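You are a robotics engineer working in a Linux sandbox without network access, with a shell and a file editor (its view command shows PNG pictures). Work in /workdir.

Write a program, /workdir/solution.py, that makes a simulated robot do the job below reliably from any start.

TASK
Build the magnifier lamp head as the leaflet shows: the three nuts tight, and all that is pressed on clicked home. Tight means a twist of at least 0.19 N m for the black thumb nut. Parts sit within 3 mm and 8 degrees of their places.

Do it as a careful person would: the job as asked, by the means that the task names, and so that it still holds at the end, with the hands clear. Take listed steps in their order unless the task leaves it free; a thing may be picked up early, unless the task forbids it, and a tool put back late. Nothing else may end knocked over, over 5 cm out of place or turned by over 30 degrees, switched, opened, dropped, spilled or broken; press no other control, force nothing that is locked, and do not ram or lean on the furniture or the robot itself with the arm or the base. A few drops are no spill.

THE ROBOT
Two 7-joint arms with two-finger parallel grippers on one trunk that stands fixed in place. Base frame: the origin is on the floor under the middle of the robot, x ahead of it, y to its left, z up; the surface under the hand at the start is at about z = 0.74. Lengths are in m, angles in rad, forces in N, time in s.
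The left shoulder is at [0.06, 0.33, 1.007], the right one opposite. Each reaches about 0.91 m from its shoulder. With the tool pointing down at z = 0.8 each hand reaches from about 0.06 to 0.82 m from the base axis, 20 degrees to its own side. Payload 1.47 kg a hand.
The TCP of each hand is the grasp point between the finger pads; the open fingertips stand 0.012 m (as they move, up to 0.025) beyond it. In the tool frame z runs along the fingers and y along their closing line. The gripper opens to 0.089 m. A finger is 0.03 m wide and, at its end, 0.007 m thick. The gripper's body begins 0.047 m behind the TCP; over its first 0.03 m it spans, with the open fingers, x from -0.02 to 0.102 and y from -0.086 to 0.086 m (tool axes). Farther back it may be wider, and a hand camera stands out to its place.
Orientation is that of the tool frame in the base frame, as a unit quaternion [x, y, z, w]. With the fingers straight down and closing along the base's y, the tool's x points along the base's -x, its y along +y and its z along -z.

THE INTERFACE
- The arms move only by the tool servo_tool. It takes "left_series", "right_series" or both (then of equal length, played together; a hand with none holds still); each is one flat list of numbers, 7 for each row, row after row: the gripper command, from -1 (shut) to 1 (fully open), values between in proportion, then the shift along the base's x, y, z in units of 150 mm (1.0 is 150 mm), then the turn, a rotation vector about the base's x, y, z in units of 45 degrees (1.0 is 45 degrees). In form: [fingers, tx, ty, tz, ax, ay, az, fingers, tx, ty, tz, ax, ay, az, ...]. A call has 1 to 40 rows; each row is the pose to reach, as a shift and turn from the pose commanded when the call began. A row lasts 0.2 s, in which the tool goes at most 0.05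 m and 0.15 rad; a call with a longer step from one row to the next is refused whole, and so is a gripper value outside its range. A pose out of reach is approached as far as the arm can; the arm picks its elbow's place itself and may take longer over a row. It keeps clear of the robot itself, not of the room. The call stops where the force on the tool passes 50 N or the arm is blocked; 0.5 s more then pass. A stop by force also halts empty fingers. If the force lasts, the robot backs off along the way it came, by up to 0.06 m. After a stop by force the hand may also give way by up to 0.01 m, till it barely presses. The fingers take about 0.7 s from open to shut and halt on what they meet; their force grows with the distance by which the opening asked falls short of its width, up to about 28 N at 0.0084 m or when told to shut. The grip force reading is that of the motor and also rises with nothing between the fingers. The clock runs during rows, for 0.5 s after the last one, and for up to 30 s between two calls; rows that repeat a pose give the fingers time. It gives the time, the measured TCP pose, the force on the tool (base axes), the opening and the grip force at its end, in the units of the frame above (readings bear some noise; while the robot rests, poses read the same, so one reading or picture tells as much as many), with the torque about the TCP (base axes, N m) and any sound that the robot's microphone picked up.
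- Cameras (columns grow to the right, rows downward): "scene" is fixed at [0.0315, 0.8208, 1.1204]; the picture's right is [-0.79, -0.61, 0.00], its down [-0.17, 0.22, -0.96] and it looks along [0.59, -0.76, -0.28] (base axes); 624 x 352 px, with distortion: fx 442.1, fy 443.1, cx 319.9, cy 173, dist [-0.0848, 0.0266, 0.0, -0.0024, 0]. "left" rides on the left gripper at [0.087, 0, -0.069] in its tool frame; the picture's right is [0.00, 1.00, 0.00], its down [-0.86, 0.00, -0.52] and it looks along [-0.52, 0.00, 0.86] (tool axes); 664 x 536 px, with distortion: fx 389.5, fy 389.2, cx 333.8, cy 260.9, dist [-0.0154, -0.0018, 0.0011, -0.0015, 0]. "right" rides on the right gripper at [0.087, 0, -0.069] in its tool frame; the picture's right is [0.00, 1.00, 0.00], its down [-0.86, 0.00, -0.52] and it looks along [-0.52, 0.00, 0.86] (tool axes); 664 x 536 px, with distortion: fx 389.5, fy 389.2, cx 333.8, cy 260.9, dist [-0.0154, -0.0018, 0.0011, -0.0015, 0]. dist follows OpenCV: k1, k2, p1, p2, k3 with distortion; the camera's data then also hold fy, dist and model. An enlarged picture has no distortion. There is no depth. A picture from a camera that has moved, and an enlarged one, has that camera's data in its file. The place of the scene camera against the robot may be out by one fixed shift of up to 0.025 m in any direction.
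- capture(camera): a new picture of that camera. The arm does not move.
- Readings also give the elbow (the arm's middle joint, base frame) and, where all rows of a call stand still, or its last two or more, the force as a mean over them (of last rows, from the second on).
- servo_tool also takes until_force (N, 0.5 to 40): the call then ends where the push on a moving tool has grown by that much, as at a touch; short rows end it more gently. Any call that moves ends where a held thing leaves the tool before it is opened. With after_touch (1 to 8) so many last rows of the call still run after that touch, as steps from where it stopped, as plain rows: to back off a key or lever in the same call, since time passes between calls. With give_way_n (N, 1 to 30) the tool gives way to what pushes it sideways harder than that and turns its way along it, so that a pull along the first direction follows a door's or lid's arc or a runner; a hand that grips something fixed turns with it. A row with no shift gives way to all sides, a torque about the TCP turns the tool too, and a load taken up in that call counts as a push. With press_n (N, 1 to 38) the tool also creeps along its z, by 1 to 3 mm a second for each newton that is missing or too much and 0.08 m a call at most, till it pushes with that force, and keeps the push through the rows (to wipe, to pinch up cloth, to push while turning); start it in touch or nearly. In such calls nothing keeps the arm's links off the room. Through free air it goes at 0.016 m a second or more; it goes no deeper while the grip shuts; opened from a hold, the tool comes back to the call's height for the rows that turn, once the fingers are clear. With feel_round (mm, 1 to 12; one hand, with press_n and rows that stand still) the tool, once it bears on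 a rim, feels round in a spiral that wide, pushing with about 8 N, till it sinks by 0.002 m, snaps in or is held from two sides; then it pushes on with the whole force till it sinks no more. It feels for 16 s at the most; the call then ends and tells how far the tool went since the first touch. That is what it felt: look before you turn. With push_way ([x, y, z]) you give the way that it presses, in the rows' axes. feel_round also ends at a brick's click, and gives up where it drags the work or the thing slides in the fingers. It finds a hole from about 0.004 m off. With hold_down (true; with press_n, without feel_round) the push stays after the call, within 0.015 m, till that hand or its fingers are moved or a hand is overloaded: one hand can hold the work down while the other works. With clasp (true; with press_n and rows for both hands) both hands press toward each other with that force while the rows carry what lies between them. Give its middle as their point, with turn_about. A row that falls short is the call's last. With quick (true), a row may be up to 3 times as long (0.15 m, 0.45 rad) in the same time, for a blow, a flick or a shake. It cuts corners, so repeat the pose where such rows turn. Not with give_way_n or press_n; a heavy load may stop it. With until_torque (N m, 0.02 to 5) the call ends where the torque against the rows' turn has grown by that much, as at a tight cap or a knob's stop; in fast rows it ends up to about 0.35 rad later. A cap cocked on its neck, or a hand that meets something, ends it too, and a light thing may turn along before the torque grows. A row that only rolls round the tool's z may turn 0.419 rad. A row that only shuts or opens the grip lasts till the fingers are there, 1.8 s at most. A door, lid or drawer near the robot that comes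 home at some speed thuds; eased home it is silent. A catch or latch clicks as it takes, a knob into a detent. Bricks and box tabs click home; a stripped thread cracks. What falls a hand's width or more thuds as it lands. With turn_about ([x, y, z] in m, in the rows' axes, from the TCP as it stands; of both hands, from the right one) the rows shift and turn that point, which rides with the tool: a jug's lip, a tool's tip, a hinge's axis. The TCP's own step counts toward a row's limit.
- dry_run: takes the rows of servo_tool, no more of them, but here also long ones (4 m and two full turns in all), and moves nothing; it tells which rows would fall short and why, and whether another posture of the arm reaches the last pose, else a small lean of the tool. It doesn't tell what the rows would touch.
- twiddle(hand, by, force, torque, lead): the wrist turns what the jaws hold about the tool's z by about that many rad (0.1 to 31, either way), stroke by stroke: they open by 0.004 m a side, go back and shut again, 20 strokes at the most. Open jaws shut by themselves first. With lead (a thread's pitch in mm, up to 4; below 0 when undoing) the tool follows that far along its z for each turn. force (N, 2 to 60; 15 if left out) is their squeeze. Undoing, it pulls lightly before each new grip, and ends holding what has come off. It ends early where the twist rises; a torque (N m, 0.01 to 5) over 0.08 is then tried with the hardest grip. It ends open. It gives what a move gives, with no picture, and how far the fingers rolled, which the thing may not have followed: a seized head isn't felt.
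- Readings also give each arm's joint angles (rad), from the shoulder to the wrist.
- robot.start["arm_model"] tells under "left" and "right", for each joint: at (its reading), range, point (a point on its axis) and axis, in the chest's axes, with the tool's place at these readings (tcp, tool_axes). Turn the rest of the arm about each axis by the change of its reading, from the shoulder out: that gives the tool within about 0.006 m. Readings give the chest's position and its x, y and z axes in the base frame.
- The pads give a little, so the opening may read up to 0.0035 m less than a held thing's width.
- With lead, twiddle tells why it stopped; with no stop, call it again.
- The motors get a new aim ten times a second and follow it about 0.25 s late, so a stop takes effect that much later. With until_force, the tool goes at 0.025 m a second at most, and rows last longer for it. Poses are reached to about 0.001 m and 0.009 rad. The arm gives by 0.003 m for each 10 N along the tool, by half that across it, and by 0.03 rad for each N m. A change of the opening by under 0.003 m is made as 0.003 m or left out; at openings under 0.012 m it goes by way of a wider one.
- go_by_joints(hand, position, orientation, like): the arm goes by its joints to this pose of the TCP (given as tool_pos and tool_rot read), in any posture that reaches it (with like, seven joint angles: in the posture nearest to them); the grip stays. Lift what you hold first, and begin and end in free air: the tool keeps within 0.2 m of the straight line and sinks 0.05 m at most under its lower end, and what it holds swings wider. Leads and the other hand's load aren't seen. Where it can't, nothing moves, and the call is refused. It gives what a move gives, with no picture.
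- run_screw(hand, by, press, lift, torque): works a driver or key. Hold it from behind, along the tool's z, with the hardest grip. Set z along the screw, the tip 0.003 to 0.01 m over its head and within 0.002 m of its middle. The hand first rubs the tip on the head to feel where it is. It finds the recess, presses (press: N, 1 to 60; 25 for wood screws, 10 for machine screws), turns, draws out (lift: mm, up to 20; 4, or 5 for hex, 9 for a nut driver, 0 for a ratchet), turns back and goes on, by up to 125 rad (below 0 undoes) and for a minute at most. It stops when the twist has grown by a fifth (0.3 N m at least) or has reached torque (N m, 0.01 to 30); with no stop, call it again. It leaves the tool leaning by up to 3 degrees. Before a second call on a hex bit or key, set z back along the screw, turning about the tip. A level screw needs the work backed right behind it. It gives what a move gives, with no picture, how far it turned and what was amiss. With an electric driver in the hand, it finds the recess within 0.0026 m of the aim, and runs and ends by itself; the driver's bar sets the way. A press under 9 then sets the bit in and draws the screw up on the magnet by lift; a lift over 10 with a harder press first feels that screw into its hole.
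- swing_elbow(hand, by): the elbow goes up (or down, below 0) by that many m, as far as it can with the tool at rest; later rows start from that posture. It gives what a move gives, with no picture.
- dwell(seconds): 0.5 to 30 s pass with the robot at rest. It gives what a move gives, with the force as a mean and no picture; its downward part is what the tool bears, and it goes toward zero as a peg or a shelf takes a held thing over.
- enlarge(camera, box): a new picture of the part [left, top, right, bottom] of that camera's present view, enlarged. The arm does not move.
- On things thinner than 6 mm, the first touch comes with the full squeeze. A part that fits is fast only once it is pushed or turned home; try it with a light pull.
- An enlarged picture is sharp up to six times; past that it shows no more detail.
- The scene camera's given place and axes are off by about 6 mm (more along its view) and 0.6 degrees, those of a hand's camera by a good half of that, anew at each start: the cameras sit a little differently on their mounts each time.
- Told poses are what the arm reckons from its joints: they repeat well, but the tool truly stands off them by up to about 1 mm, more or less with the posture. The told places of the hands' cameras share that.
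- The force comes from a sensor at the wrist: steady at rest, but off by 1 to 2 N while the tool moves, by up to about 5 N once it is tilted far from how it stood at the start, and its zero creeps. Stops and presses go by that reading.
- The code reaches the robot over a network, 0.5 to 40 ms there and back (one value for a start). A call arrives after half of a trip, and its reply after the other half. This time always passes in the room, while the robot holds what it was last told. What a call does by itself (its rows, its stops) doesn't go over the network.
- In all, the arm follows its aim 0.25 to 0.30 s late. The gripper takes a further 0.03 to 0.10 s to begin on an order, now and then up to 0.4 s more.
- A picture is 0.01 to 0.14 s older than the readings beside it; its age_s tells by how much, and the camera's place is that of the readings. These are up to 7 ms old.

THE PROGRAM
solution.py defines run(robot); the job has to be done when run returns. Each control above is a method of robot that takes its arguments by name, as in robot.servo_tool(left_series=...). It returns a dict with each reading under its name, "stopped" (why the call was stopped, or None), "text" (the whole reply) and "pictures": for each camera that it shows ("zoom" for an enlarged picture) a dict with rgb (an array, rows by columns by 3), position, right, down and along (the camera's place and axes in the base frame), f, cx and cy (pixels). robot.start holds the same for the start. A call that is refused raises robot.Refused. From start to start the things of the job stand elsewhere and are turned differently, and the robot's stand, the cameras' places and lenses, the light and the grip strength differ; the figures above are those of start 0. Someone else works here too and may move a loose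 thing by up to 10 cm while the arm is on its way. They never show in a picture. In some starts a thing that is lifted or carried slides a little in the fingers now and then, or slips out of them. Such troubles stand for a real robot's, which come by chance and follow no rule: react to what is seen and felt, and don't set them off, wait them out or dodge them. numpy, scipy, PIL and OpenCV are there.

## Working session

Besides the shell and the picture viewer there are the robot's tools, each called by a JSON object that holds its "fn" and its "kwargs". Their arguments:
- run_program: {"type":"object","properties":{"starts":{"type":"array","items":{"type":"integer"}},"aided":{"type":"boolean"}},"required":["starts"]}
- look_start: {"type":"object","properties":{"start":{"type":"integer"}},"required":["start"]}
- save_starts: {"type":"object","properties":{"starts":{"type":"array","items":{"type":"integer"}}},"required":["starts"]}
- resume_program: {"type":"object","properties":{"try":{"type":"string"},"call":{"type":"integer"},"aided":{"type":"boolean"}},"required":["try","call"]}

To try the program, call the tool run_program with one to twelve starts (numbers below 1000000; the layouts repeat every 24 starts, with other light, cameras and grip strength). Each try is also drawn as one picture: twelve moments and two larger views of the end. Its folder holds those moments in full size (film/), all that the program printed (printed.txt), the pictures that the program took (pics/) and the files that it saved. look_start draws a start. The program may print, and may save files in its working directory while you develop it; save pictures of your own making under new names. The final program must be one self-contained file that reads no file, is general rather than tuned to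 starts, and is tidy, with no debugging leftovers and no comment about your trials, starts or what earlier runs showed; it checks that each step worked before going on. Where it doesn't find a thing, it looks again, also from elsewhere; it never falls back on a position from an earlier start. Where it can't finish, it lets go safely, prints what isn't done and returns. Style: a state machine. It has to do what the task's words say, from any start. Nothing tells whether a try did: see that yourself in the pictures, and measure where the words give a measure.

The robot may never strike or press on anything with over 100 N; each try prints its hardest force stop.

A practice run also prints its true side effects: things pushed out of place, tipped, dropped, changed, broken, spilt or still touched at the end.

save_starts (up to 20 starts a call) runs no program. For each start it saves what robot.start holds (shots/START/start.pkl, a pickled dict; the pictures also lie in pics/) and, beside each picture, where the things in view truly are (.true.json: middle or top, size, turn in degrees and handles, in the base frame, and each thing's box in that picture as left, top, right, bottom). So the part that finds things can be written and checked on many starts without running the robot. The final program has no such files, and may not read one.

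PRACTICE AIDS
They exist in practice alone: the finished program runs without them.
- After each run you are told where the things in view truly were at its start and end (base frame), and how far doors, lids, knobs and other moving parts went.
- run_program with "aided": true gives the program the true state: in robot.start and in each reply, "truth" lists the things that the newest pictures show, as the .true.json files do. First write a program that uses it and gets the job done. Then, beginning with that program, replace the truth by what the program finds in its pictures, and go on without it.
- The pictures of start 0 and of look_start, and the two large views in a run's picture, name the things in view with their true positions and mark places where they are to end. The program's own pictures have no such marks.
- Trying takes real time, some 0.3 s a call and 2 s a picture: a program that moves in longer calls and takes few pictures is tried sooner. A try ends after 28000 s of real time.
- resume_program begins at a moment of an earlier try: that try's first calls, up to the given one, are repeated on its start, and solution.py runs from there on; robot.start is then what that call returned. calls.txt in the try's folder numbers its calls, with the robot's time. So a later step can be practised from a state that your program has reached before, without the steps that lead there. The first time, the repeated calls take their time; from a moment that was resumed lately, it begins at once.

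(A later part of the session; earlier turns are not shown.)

{"fn": "resume_program", "kwargs": {"try": "038_start0", "call": 287, "aided": true}}

```text
start 0: the program ran to its end; ended at 338 s after 12 calls; force stops 0; side effects: none; picture: runs/039_start0/film.png
truly, at the start (base frame, m): cushion ring middle [0.712, -0.314, 0.754], turned -44.0 degrees; magnifier lens middle [0.526, -0.309, 0.757], turned 35.0 degrees; clamp ring middle [0.741, -0.133, 0.756], turned -90.0 degrees; black thumb nut middle [0.473, 0.191, 0.752], turned 92.0 degrees; black thumb nut middle [0.467, -0.019, 0.747], turned 45.0 degrees; black thumb nut middle [0.567, -0.191, 0.757], turned -98.0 degrees; yellow bulb unit middle [0.539, 0.197, 0.759], turned -90.0 degrees; yellow bulb unit middle [0.626, 0.469, 0.749], turned -40.0 degrees; yellow bulb unit middle [0.502, 0.287, 0.759], turned 111.0 degrees; purple bulb unit middle [0.489, 0.345, 0.759], turned -44.0 degrees; purple bulb unit middle [0.509, 0.425, 0.759], turned 92.0 degrees; purple bulb unit middle [0.552, 0.475, 0.749], turned -154.0 degrees; lamp driver middle [0.612, -0.116, 0.76], turned 119.0 degrees; red plug-in fuse middle [0.669, -0.23, 0.755], turned -161.0 degrees; neck hood middle [0.769, 0.137, 0.768], turned -90.0 degrees; dimmer knob middle [0.769, -0.021, 0.758], turned -90.0 degrees
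truly, at the end (base frame, m): cushion ring middle [0.606, 0.057, 0.762], turned -13.0 degrees; magnifier lens middle [0.606, 0.057, 0.774], turned 75.0 degrees; clamp ring middle [0.617, 0.057, 0.788], turned -90.0 degrees; black thumb nut middle [0.473, 0.191, 0.752], turned 92.0 degrees; black thumb nut middle [0.467, -0.019, 0.747], turned 45.0 degrees; black thumb nut middle [0.567, -0.191, 0.757], turned -98.0 degrees; yellow bulb unit middle [0.539, 0.197, 0.759], turned -90.0 degrees; yellow bulb unit middle [0.626, 0.469, 0.749], turned -40.0 degrees; yellow bulb unit middle [0.502, 0.287, 0.759], turned 111.0 degrees; purple bulb unit middle [0.489, 0.345, 0.759], turned -44.0 degrees; purple bulb unit middle [0.509, 0.425, 0.759], turned 92.0 degrees; purple bulb unit middle [0.552, 0.475, 0.749], turned -154.0 degrees; lamp driver middle [0.612, -0.116, 0.76], turned 119.0 degrees; red plug-in fuse middle [0.669, -0.23, 0.755], turned -161.0 degrees; neck hood middle [0.769, 0.137, 0.768], turned -90.0 degrees; dimmer knob middle [0.769, -0.021, 0.758], turned -90.0 degrees
start None [('magn', [606.0, 57.0, 774.0], 0), ('clam', [616.0, 56.0, 804.0], 0)]
   332.7 [0.5671, 0.0479, 0.8125] [-0.6, 0.0, 0.5] 0.0056 
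touched None [('magn', [606.0, 57.0, 774.0], 0), ('clam', [617.0, 57.0, 788.0], 0)]
   334.7 [0.5671, 0.048, 0.8125] [-0.5, 0.2, 0.2] 0.012 
let go None [('magn', [606.0, 57.0, 774.0], 0), ('clam', [617.0, 57.0, 788.0], 0)]
   335.6 [0.5666, 0.0476, 0.8376] [-0.4, 0.4, 0.2] 0.012 
up 25 None [('magn', [606.0, 57.0, 774.0], 0), ('clam', [617.0, 57.0, 788.0], 0)]
   336.4 [0.5665, 0.047, 0.8615] [-0.4, 0.0, -0.2] 0.012 
up 50 None [('magn', [606.0, 57.0, 774.0], 0), ('clam', [617.0, 57.0, 788.0], 0)]
   337.7 [0.5669, 0.0476, 0.8721] [0.1, 0.4, 0.2] 0.0883 
open None [('magn', [606.0, 57.0, 774.0], 0), ('clam', [617.0, 57.0, 788.0], 0)]
```

```bash
cd /workdir; ls; wc -l src/*.py; cat src/g_job.py
```

```text
dev
lib0.py
lib1.py
mont.py
pics
runs
shots
solution.py
src
src_bak_2233
src_bak_2335
start0
   259 src/a_geometry.py
   239 src/b_parts.py
   458 src/c_vision.py
   358 src/d_arm.py
   220 src/e_bench.py
   315 src/f_plans.py
   625 src/g_job.py
  2474 total


# ---------------------------------------------------------------------------------------------
# The state machine
# ---------------------------------------------------------------------------------------------

SNUG_TORQUE = 0.11
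TIGHT_TORQUE = 0.2
AMPLE_TORQUE = 0.265
THREAD_PITCH = 1.0
NUT_OPENING = 30 * MM
MOST_SETBACKS = 10
MOST_TRIES = 12


class State(enum.Enum):
    """Each state is worked by the method of Job with its name, which gives the next state."""
    EXPLORE = enum.auto()
    CALIBRATE = enum.auto()
    SURVEY = enum.auto()
    DRAW_NEAR = enum.auto()
    CHOOSE = enum.auto()
    INSPECT = enum.auto()
    DECIDE = enum.auto()
    NUDGE = enum.auto()
    PICK = enum.auto()
    SET_DOWN = enum.auto()
    ALIGN = enum.auto()
    INSERT = enum.auto()
    RUN_DOWN = enum.auto()
    TIGHTEN = enum.auto()
    PRESS = enum.auto()
    PRESS_WITH_BOTH = enum.auto()
    TICK_OFF = enum.auto()
    RECOVER = enum.auto()
    GIVE_UP = enum.auto()
    FINISH = enum.auto()
    DONE = enum.auto()


FASTENING = {Fixing.SCREWED: State.RUN_DOWN, Fixing.PRESSED: State.PRESS,
             Fixing.PRESSED_BY_BOTH: State.PRESS_WITH_BOTH}


class Job:
    def __init__(self, robot):
        readings = dict(robot.start)
        self.robot = robot
        self.arms = [Arm(robot, side, readings) for side in ("left", "right")]
        self.arms[0].partner, self.arms[1].partner = self.arms[::-1]
        self.uncalibrated = list(self.arms)
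        self.bench = self.planner = None
        self.open_seats = list(LEAFLET)
        self.twists_due = [(seat, hard) for hard in (False, True, True, True)
                           for seat in LEAFLET if seat.kind is NUT]
        self.thing = self.plan = None
        self.inspector = None
        self.second_opinion = False
        self.carrying = False
        self.setbacks = self.tries = 0

    def run(self):
        state = State.EXPLORE
        while state is not State.DONE:
            try:
                state = getattr(self, state.name.lower())()
            except (Trouble, self.robot.Refused) as trouble:
                state = self.setback(state, trouble)

    def setback(self, state, trouble):
        print(f"{state.name}: {trouble}")
        self.setbacks += 1
        if state is State.FINISH and self.setbacks > MOST_SETBACKS:
            return State.DONE
        if state is State.GIVE_UP:
            return State.FINISH
        return State.GIVE_UP if self.setbacks > MOST_SETBACKS else State.RECOVER

    @property
    def seat(self):
        return self.open_seats[0]

    @property
    def target(self):
        return self.bench.housing @ self.seat.pose().p

    def use(self, arm):
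        """Gives the bench to this arm; the other one gets out of its way."""
        arm.partner.park()
        self.arm = arm
        return arm

    def nearest_arm(self, point):
        return min(self.arms, key=lambda arm: apart(point, arm.shoulder) - 0.03 * (arm is self.arm))

    # Getting to know the bench

    def explore(self):
        """Finds the housing anywhere in front of the robot."""
        for (x, y), arm in itertools.product(((0.36, 0.1), (0.25, 0.1), (0.5, 0.25)), self.arms):
            self.use(arm).travel(Pose((x, y * arm.sign, 1.05), attitude(np.pi + 0.15 * arm.sign)))
            chart = Chart((x - 0.15, -0.45), (x + 0.55, 0.45))
            for guess in chart.search([arm.look()], HOUSING, MAT_Z)[:2]:
                arm.travel(arm.vantage(guess.p, -120 * DEG * arm.sign, 0.17))
                result = find_housing([arm.look()], guess, loose=True)
                if result:
                    self.bench = Bench(level((*result.pose.p[:2], MAT_Z), result.pose.yaw))
                    self.planner = Planner(self.bench, self.arms)
                    return State.CALIBRATE
        raise Trouble("the housing is not in sight")

    def calibrate(self):
        """Learns how high each hand truly is, how its camera sits, and that one's colour cast."""
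        for arm in sorted(self.uncalibrated, key=lambda arm: arm is not self.arm):
            self.use(arm).feel_height(self.bench.housing.p)
            centre = self.bench.housing.p + 0.01 * UP
            aside = np.cross(UP, heading(azimuth(centre - arm.shoulder)))
            stations = [(-130, 0.17, 0.05), (-90, 0.17, -0.05), (-45, 0.10, 0), (0, 0.17, 0),
                        (50, 0.17, 0), (90, 0.10, 0), (130, 0.17, 0)]
            views = []
            for twist, distance, offset in stations[::1 if arm.twist < 0 else -1]:
                arm.travel(arm.vantage(centre + offset * aside, twist * DEG, distance))
                views.append(arm.look())
            result = calibrate(views, self.bench.housing, [])
            if result is None:
                self.bench = None
                raise Trouble(f"the {arm.side} camera does not see the housing well")
            arm.camera.correction, self.bench.housing = result
            mat = np.concatenate([view.rgb[view.painted(MAT_BLUE) > 0] for view in views])
            gains = MAT_RGB / np.median(mat, axis=0)
            arm.camera.balance = gains / gains.mean()
            self.uncalibrated.remove(arm)
        return State.SURVEY

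    def survey(self):
        """Looks over the whole bench; after a setback from other sides."""
        centre = self.bench.mat[1].p if self.bench.mat else self.bench.housing.p + (0.04, 0, 0)
        swing = 25 * DEG * (0, 1, -1)[self.setbacks % 3]
        views = []
        for arm in sorted(self.arms, key=lambda arm: arm is not self.arm):
            self.use(arm)
            way = 1 if arm.twist < 0 else -1
            for offset, twist in ((0.35, -90), (0.11, -90), (0.11, 90), (0.35, 90)):
                point = centre + (-0.02, offset * arm.sign, 0)
                arm.travel(arm.vantage(point, way * twist * DEG + swing, 0.25))
                views.append(arm.look())
        if self.bench.mat is None:
            self.bench.find_mat(views)
        else:
            self.relocate(views)
        kinds = list(dict.fromkeys(seat.kind for seat in self.open_seats))
        self.bench.take_stock(views, kinds)
        if self.tries:
            self.bench.things.append(Thing(self.seat.kind, self.bench.housing @ self.seat.pose()))
        return State.DRAW_NEAR

    def relocate(self, views):
        """Finds the housing anew, in case that it has been moved."""
        bench = self.bench
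        for guess in [bench.housing, *bench.chart().search(views, HOUSING, MAT_Z)[:2]]:
            arm = self.use(self.nearest_arm(guess.p))
            arm.travel(arm.vantage(guess.p, 0.0, 0.15))
            near = level(guess.p, bench.housing.yaw)
            cover = [(shape, near @ bench.housing.inverse() @ at) for shape, at in bench.cover()]
            result = find_housing([arm.look()], near, cover)
            if result:
                bench.housing = level(result.pose.p, result.pose.yaw)
                return
        raise Trouble("the housing is not in sight")

    def draw_near(self):
        """Pulls the housing by its rim where a stud is too far for an upright hand."""
        bench = self.bench
        shift = self.planner.for_drawing_near() if self.twists_due else None
        if shift is None:
            return State.CHOOSE
        arm = self.use(self.nearest_arm(bench.housing.p + 10 * shift))
        arm.opening = 0.016

        def pinch():
            corner = np.array([-16, 98.8, 20.5]) * MM
            spin = azimuth(shift) - np.pi / 2
            return level(bench.housing.p, spin) @ tool_at(corner, 0.0, 4 * MM)

        arm.travel(arm.overhead(pinch()))
        bench.locate([arm.look()])
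        arm.approach(pinch().shifted(0.012 * UP))
        arm.settle(pinch().shifted(0.012 * UP), 0.6 * MM)
        arm.approach(pinch())
        arm.grip(0.0)
        arm.shift(shift * (1 + 1.5 * MM / np.linalg.norm(shift)), 3 * MM, until_force=20)
        arm.grip(0.016)
        arm.rise()
        before, bench.housing = bench.housing, bench.housing.shifted(shift)
        bench.locate([arm.look()])
        if apart(before.p, bench.housing.p) < 0.5 * np.linalg.norm(shift):
            raise Trouble("the housing did not come along")
        return State.DRAW_NEAR

    # Fetching a part

    def choose(self):
        """Takes up the next step of the leaflet."""
        if self.twists_due and not any(seat.kind is NUT for seat in self.open_seats):
            return State.TIGHTEN
        if not self.open_seats:
            return State.FINISH
        things = [thing for thing in self.bench.things if thing.kind is self.seat.kind]
        if not things:
            raise Trouble(f"no {self.seat.kind.name} is in sight")
        self.thing = min(things, key=lambda thing: (
            apart(thing.middle, self.target) > 0.012, self.bench.doubts(thing),
            apart(thing.middle, self.target) if self.tries else 0))
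        self.inspector = self.nearest_arm(self.thing.middle)
        return State.INSPECT

    def examine(self, arm, thing):
        """Learns how the thing lies; if it is not there, it is struck off the list."""
        shape = thing.kind.shape
        distance = 0.085 if shape.radius < 0.1 else 0.13
        point = thing.middle.copy()
        views = arm.look_round(point, shape.radius + 0.03, distance)
        if apart(point, self.bench.housing.p) < 0.07:
            self.bench.locate(views, [(shape, thing.pose)])
        at_seat = thing.kind is self.seat.kind and apart(point, self.target) < 0.012
        pose = self.bench.recognise(views, thing, self.seat if at_seat else None)
        if pose is None or self.bench.has_twin(thing, pose @ shape.middle):
            self.bench.things.remove(thing)
            self.bench.phantoms.append(thing)
            return False
        thing.pose, thing.known = pose, True
        if pose.tilt < 3 * DEG:
            thing.pose = level(thing.middle - shape.middle, pose.yaw)
        return True

    def inspect(self):
        arm, thing = self.use(self.inspector), self.thing
        if not self.examine(arm, thing):
            if self.setbacks:
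                return State.CHOOSE
            raise Trouble(f"the {thing.kind.name} is not where it was")
        for other in self.bench.unknown_neighbours(thing):
            self.examine(arm, other)
        return State.DECIDE

    def looks_home(self, within):
        """Whether the part was last seen within so many mm of its final height."""
        return self.bench.misfit(self.thing.pose, self.seat)[1] < self.seat.home + within

    def decide(self):
        """Decides what the part needs next."""
        thing, seat = self.thing, self.seat
        seated, fixing = self.bench.sits_in(thing, seat), seat.kind.fixing
        if seated and (fixing is Fixing.LAID or (fixing is Fixing.SCREWED and self.looks_home(1.8))):
            return State.TICK_OFF
        if self.tries >= MOST_TRIES:
            return State.GIVE_UP
        if seated:
            self.tries += 1
            return FASTENING[fixing]
        self.plan = (self.planner.to_seat(thing, seat, self.inspector)
                     or self.planner.to_rest(thing, seat))
        if self.plan and self.plan.arm is not self.inspector and not self.second_opinion:
            self.inspector, self.second_opinion = self.plan.arm, True
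            return State.INSPECT
        self.second_opinion = False
        self.tries += 1
        return State.PICK if self.plan else State.NUDGE

    def nudge(self):
        """Drags a part that no hand can take by its top, to where there is more room."""
        thing = self.thing
        arm, tool, drag = self.planner.for_nudge(thing)
        self.use(arm).opening = 0.0
        arm.travel(arm.overhead(tool))
        arm.approach(tool.shifted(12 * MM * UP), 0.01)
        arm.settle(tool.shifted(12 * MM * UP), 0.7 * MM)
        if arm.touch_down(16 * MM, 2):
            arm.shift(drag, 2 * MM, press_n=3, push_way=(-UP).tolist())
            thing.pose, thing.known = thing.pose.shifted(0.7 * drag), not thing.kind.small
        arm.rise()
        return State.INSPECT

    def pick(self):
        plan, thing, bench = self.plan, self.thing, self.bench
        arm, shape = self.use(plan.arm), thing.kind.shape
        arm.opening = max(plan.opening, 0.045)
        across = plan.pick.R[:, 1]
        away = UP - across * across[2]
        hover = plan.pick.shifted(away * 0.04)
        arm.travel(arm.overhead(hover))
        arm.approach(hover, 0.01)
        view = arm.look(thing.middle, shape.radius + 0.02)
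        result = fit([view], shape, thing.pose, (3, 3, 0.3, 0.5, 0.5, 3), (3, 2, 1, 0.8, 0.8),
                     bench.scenery())
        if result.share < 0.5 or apart(result.pose.p, thing.pose.p) > 2.5 * MM:
            return State.INSPECT
        arm.opening = plan.opening
        arm.settle(plan.pick.shifted(away * 0.018), 0.7 * MM)
        arm.approach(plan.pick, 2 * MM)
        arm.settle(plan.pick, 0.4 * MM)
        arm.snapped = False
        arm.grip(0.0)
        arm.rest()
        plan.grasp = plan.grasp @ Pose((plan.pick.inverse() @ arm.pose.p) * (1, 0, 1))
        self.carrying = True
        self.feel_hold()
        arm.rise()
        sag = LOAD_Z - (arm.pose @ plan.grasp.inverse() @ shape.points)[:, 2].min()
        if sag > 0:
            arm.shift(UP * sag, 0.013)
        self.feel_hold()
        return State.SET_DOWN if plan.finishers else State.ALIGN

    def holding(self):
        return self.carrying and -3.5 * MM < self.arm.gap - self.plan.width < 2.5 * MM

    def feel_hold(self):
        if not self.holding():
            raise Trouble(f"the fingers hold {self.arm.gap / MM:.1f} mm, not the "
                          f"{self.thing.kind.name}")

    def see_hold(self):
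        """Learns from a picture how the thing sits in the fingers, for it may have slid."""
        self.feel_hold()
        arm, plan, kind = self.arm, self.plan, self.thing.kind
        expected = arm.pose @ plan.grasp.inverse()
        view = arm.look(expected @ kind.shape.middle, kind.shape.radius + 0.012)
        result = fit_held(view, kind, view.tool @ plan.grasp.inverse())
        if result.share < 0.6 - 0.04 * self.setbacks:
            raise Trouble(f"the {kind.name} has moved in the fingers")
        plan.grasp = result.pose.inverse() @ view.tool

    def let_go(self, opening):
        self.thing.pose = self.arm.pose @ self.plan.grasp.inverse()
        self.arm.grip(opening)
        self.carrying = False

    def put_down(self):
        """Sets the held thing on a free spot of the mat."""
        arm, plan, name = self.arm, self.plan, self.thing.kind.name
        for rest in self.planner.rests(plan):
            arm.travel(arm.overhead(rest))
            wrist = arm.wrist_joint(rest, arm.twist)
            if self.bench.wrist_clearance(wrist[None]) > 0 and arm.can_reach([rest]):
                break
        else:
            raise Trouble(f"there is no place to set the {name} down")
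        arm.approach(rest.shifted(UP * 12 * MM))
        if not arm.touch_down(20 * MM, 2.5):
            raise Trouble(f"the {name} does not come down on the mat")
        opening = arm.gap + 10 * MM
        self.let_go(opening - 6 * MM)
        arm.grip(opening)
        arm.straighten()

    def set_down(self):
        thing = self.thing
        self.put_down()
        thing.known = not thing.kind.small
        self.inspector = min(self.arms, key=lambda other: apart(other.shoulder, thing.middle)
                             + apart(other.shoulder, self.target))
        return State.INSPECT

    # Putting a part in

    def goal(self, height):
        return self.planner.at_seat(self.seat, self.plan.spin, self.plan.grasp, height)

    def held(self, view):
        return [(self.thing.kind.shape, view.tool @ self.plan.grasp.inverse())]

    def height(self):
        """How high the held part is in the housing, in mm."""
        return self.bench.misfit(self.arm.pose @ self.plan.grasp.inverse(), self.seat)[1]

    def align(self):
        """Brings the part over its seat, by the pictures."""
        arm, seat, kind = self.arm, self.seat, self.seat.kind
        for _ in range(3):
            before = self.bench.housing
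            inward = before.R[:, 0] * min(84 - seat.at[0], 0) * 1.3 * MM
            arm.travel(arm.overhead(self.goal(seat.mouth).shifted(inward)))
            self.feel_hold()
            view = arm.look()
            self.bench.locate([view], self.held(view))
            if apart(before.p, self.bench.housing.p) < 0.01:
                break
        arm.move(arm.overhead(self.goal(seat.mouth)))
        arm.approach(self.goal(seat.mouth + 8), 0.01)
        self.see_hold()
        view = arm.look()
        self.bench.refit([view], self.held(view))
        goal = self.goal(seat.entered)
        if self.planner.rate(arm, goal, (self.plan.width,), self.thing, -1.5 * MM) == -np.inf:
            raise Trouble(f"the {kind.name} sits badly in the fingers")
        return State.INSERT

    def insert(self):
        """Lowers the part; where it meets the seat's rim, it tries again a little to the side."""
        arm, seat, kind = self.arm, self.seat, self.seat.kind
        offsets = [0 * UP] + [radius * MM * heading((angle + 30 * radius) * DEG)
                              for radius in (1.1, 2.2) for angle in (0, 180, 60, 240, 120, 300)]
        start = seat.mouth + 2.5
        for attempt, offset in enumerate(offsets):
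            arm.approach(self.goal(start).shifted(offset), 2 * MM)
            arm.settle(self.goal(start).shifted(offset))
            self.lower()
            if kind.fixing is Fixing.PRESSED:
                arm.push((9, 17))
                if self.height() < seat.entered:
                    arm.push((24, 31))
            if arm.snapped or self.height() < seat.entered:
                self.let_go(self.plan.width + kind.letting_go)
                if kind is NUT:
                    return State.RUN_DOWN
                self.inspector = arm
                return State.TICK_OFF if arm.snapped else State.INSPECT
            arm.shift(2 * MM * UP)
            if attempt % 3 == 1:
                self.see_hold()
            start = self.height()
        raise Trouble(f"the {kind.name} does not go in")

    def lower(self):
        """Lowers the held part into its seat for as long as a light push takes it farther."""
        for _ in range(3):
            before = self.height()
            self.arm.touch_down((before - self.seat.home + 2) * MM, 3)
            self.feel_hold()
            if self.height() < self.seat.entered or self.height() > before - 0.5:
                return

    def tick_off(self):
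        seat = self.open_seats.pop(0)
        spin = (self.bench.housing.inverse() @ self.thing.pose).yaw
        period = 2 * np.pi / (seat.kind.symmetry or 1)
        self.bench.seated[seat] = seat.pose() @ level(yaw=round(spin / period) * period)
        wanted = [seat.kind for seat in self.open_seats]
        self.bench.things = [thing for thing in self.bench.things
                             if thing is not self.thing and thing.kind in wanted]
        self.setbacks = self.tries = 0
        return State.CHOOSE

    # Screwing

    def stand_at(self, seat):
        """Brings an open hand round the nut; gives the tool's yaw there, from the stud's outward way."""
        def comfort(arm, flip):
            return min(arm.comfort(self.planner.at_nut(seat, flip, end * STROKE / 2))
                       for end in (1, -1)) + 0.1 * (arm is self.arm)

        arm, flip = max(itertools.product(self.arms, (0, np.pi)), key=lambda pair: comfort(*pair))
        self.arm.rise()
        self.use(arm).opening = NUT_OPENING
        arm.travel(arm.overhead(self.planner.at_nut(seat, flip)))
        self.bench.locate([arm.look()])
        arm.approach(self.planner.at_nut(seat, flip).shifted(0.02 * UP), 0.01)
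        self.bench.locate([arm.look()])
        arm.settle(self.planner.at_nut(seat, flip).shifted(0.02 * UP), 0.5 * MM)
        arm.approach(self.planner.at_nut(seat, flip))
        return flip

    def take_nut(self, seat, flip):
        """Grips the nut at the start of a stroke; gives the way from the TCP to the nut's axis."""
        arm, start = self.arm, self.planner.at_nut(seat, flip, STROKE / 2)
        arm.move(start)
        arm.settle(start, 0.8 * MM)
        arm.idle_torque = arm.torque
        arm.grip(0.0)
        if abs(arm.gap - NUT_WIDTH) > 2 * MM:
            raise Trouble("the fingers do not hold the nut")
        return (self.bench.housing @ seat.pose().p - start.p) * (1, 1, 0)

    def spin_nut(self, seat, flip):
        """Turns the nut on by one quick stroke; tells whether it has come to bear."""
        axis = self.take_nut(seat, flip)
        self.arm.roll(-STROKE, 0.14, turn_about=axis.tolist(), until_torque=SNUG_TORQUE)
        bears = self.arm.stopped is not None and self.arm.gap > NUT_WIDTH - 4 * MM
        self.arm.grip(NUT_OPENING)
        return bears

    def wrench_nut(self, seat, flip):
        """Turns the nut on by one stroke of small steps; gives the twist that it has borne.

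        A stop by torque would spring back and undo it, so the twist is read after each step.
        It counts when it is read twice running.
        """
        arm, axis = self.arm, self.take_nut(seat, flip)
        twist = borne = 0.0
        for _ in range(14):
            arm.roll(-STROKE / 14, turn_about=axis.tolist())
            last, twist = twist, arm.torque - arm.idle_torque - np.cross(axis, arm.force)[2]
            borne = max(borne, min(last, twist))
            if borne > AMPLE_TORQUE:
                break
        arm.grip(NUT_OPENING)
        return borne

    def run_down(self):
        """Turns the nut down to just over the clamp, which a nut that pulls alone would tilt."""
        seat = self.seat
        turns = (self.bench.misfit(self.thing.pose, seat)[1] - seat.home - 0.3) / THREAD_PITCH
        flip = self.stand_at(seat)
        for count in range(1, 1 + int(turns * 2 * np.pi / STROKE)):
            if self.spin_nut(seat, flip):
                break
            if count % 10 == 0:
                self.bench.locate([self.arm.look()])
        self.thing.pose = self.bench.housing @ seat.pose()
        self.inspector = self.arm
        return State.INSPECT

    def tighten(self):
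        """Turns one nut on.  The nuts take turns: once till they bear, then hard, for some rounds.

        Fingers too weak for an ample twist go on for a few strokes once the nut is tight.
        """
        seat, hard = self.twists_due[0]
        flip, twists = self.stand_at(seat), []
        for _ in range(20):
            if hard:
                twists.append(self.wrench_nut(seat, flip))
                done = twists[-1] > AMPLE_TORQUE or np.sum(np.greater(twists, TIGHT_TORQUE)) == 3
            else:
                done = self.spin_nut(seat, flip)
            if done:
                self.arm.rise()
                self.twists_due.pop(0)
                return State.CHOOSE
        raise Trouble("a nut does not get tight")

    # Pressing

    def press(self):
        """Presses the part with the fingertips until it clicks home."""
        seat, kind = self.seat, self.seat.kind
        self.arm.rise()
        arm, tool = self.planner.for_press(self.thing, seat, [self.arm, self.arm.partner])
        self.use(arm).opening = WIDE_OPEN
        arm.travel(arm.overhead(tool))
        before = self.bench.housing
        self.bench.locate([arm.look()], [(kind.shape, before @ seat.pose())])
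        above = (self.bench.housing @ before.inverse() @ tool).shifted(
            UP * (seat.entered - seat.home + 3) * MM)
        arm.opening, arm.snapped = kind.straddle, False
        arm.approach(above, 0.01)
        arm.settle(above, 0.6 * MM)
        arm.touch_down((seat.entered - seat.home + 6) * MM, 3)
        arm.push((15, 24, 31, 38))
        arm.rise()
        if not (arm.snapped or self.looks_home(1.0)):
            raise Trouble(f"the {kind.name} does not click home")
        return State.TICK_OFF

    def press_with_both(self):
        """Presses a wide ring home with one hand on each side of it."""
        seat, housing = self.seat, self.bench.housing
        top = seat.entered + 9 + 4
        self.arm.rise()
        for arm in sorted(self.arms, key=lambda arm: arm is not self.arm):
            arm.opening, arm.snapped = 0.0, False
            tip = housing.p + np.array([0, 92 * arm.sign, top]) * MM
            above = Pose(tip + UP * tip_length(0.0), attitude(0.0))
            arm.travel(arm.overhead(above))
            arm.approach(above, 0.01)
            arm.settle(above, 0.8 * MM)
        left, right = self.arms
        for force in (4, 9, 14, 19, 25):
            left.servo({**left.still(4), **right.still(4)}, press_n=force,
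                       push_way=(-UP - 0.135 * (left.outward + right.outward)).tolist())
            if left.snapped:
                break
        for arm in self.arms:
            arm.unload()
        for arm in self.arms:
            arm.rise()
        if not (left.snapped or self.looks_home(1.0)):
            raise Trouble(f"the {seat.kind.name} does not click home")
        return State.TICK_OFF

    # Setbacks and the end

    def put_away(self):
        """Empties the hand: what it still holds is set down on the mat."""
        arm, plan = self.arm, self.plan
        if self.carrying and arm.gap > 2 * MM:
            arm.rise()
            self.thing.pose = arm.pose @ plan.grasp.inverse()
            plan.release_pitch = np.clip(pitch_of(plan.grasp.R), *PITCH_RANGE)
            plan.finishers = [arm]
            self.put_down()
        self.carrying = False
        for arm in self.arms:
            if arm.pose.p[2] < TRAVEL_Z - 4 * MM:
                arm.grip(min(arm.gap + 8 * MM, WIDE_OPEN) if arm.gap > 2 * MM else 0.0)
            arm.straighten()
            arm.opening = WIDE_OPEN

    def recover(self):
        self.put_away()
        if self.bench is None:
            return State.EXPLORE
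        return State.CALIBRATE

    def give_up(self):
        self.put_away()
        return State.FINISH

    def finish(self):
        for arm in self.arms:
            arm.park()
        return State.DONE

    def report(self):
        missing = [f"{seat.kind.name} not fitted" for seat in self.open_seats]
        missing += ["thumb nut not tight"] * len({seat for seat, _ in self.twists_due})
        print("Not done: " + ", ".join(missing) if missing else "The lamp head is built.")


def run(robot):
    job = Job(robot)
    job.run()
    job.report()
```

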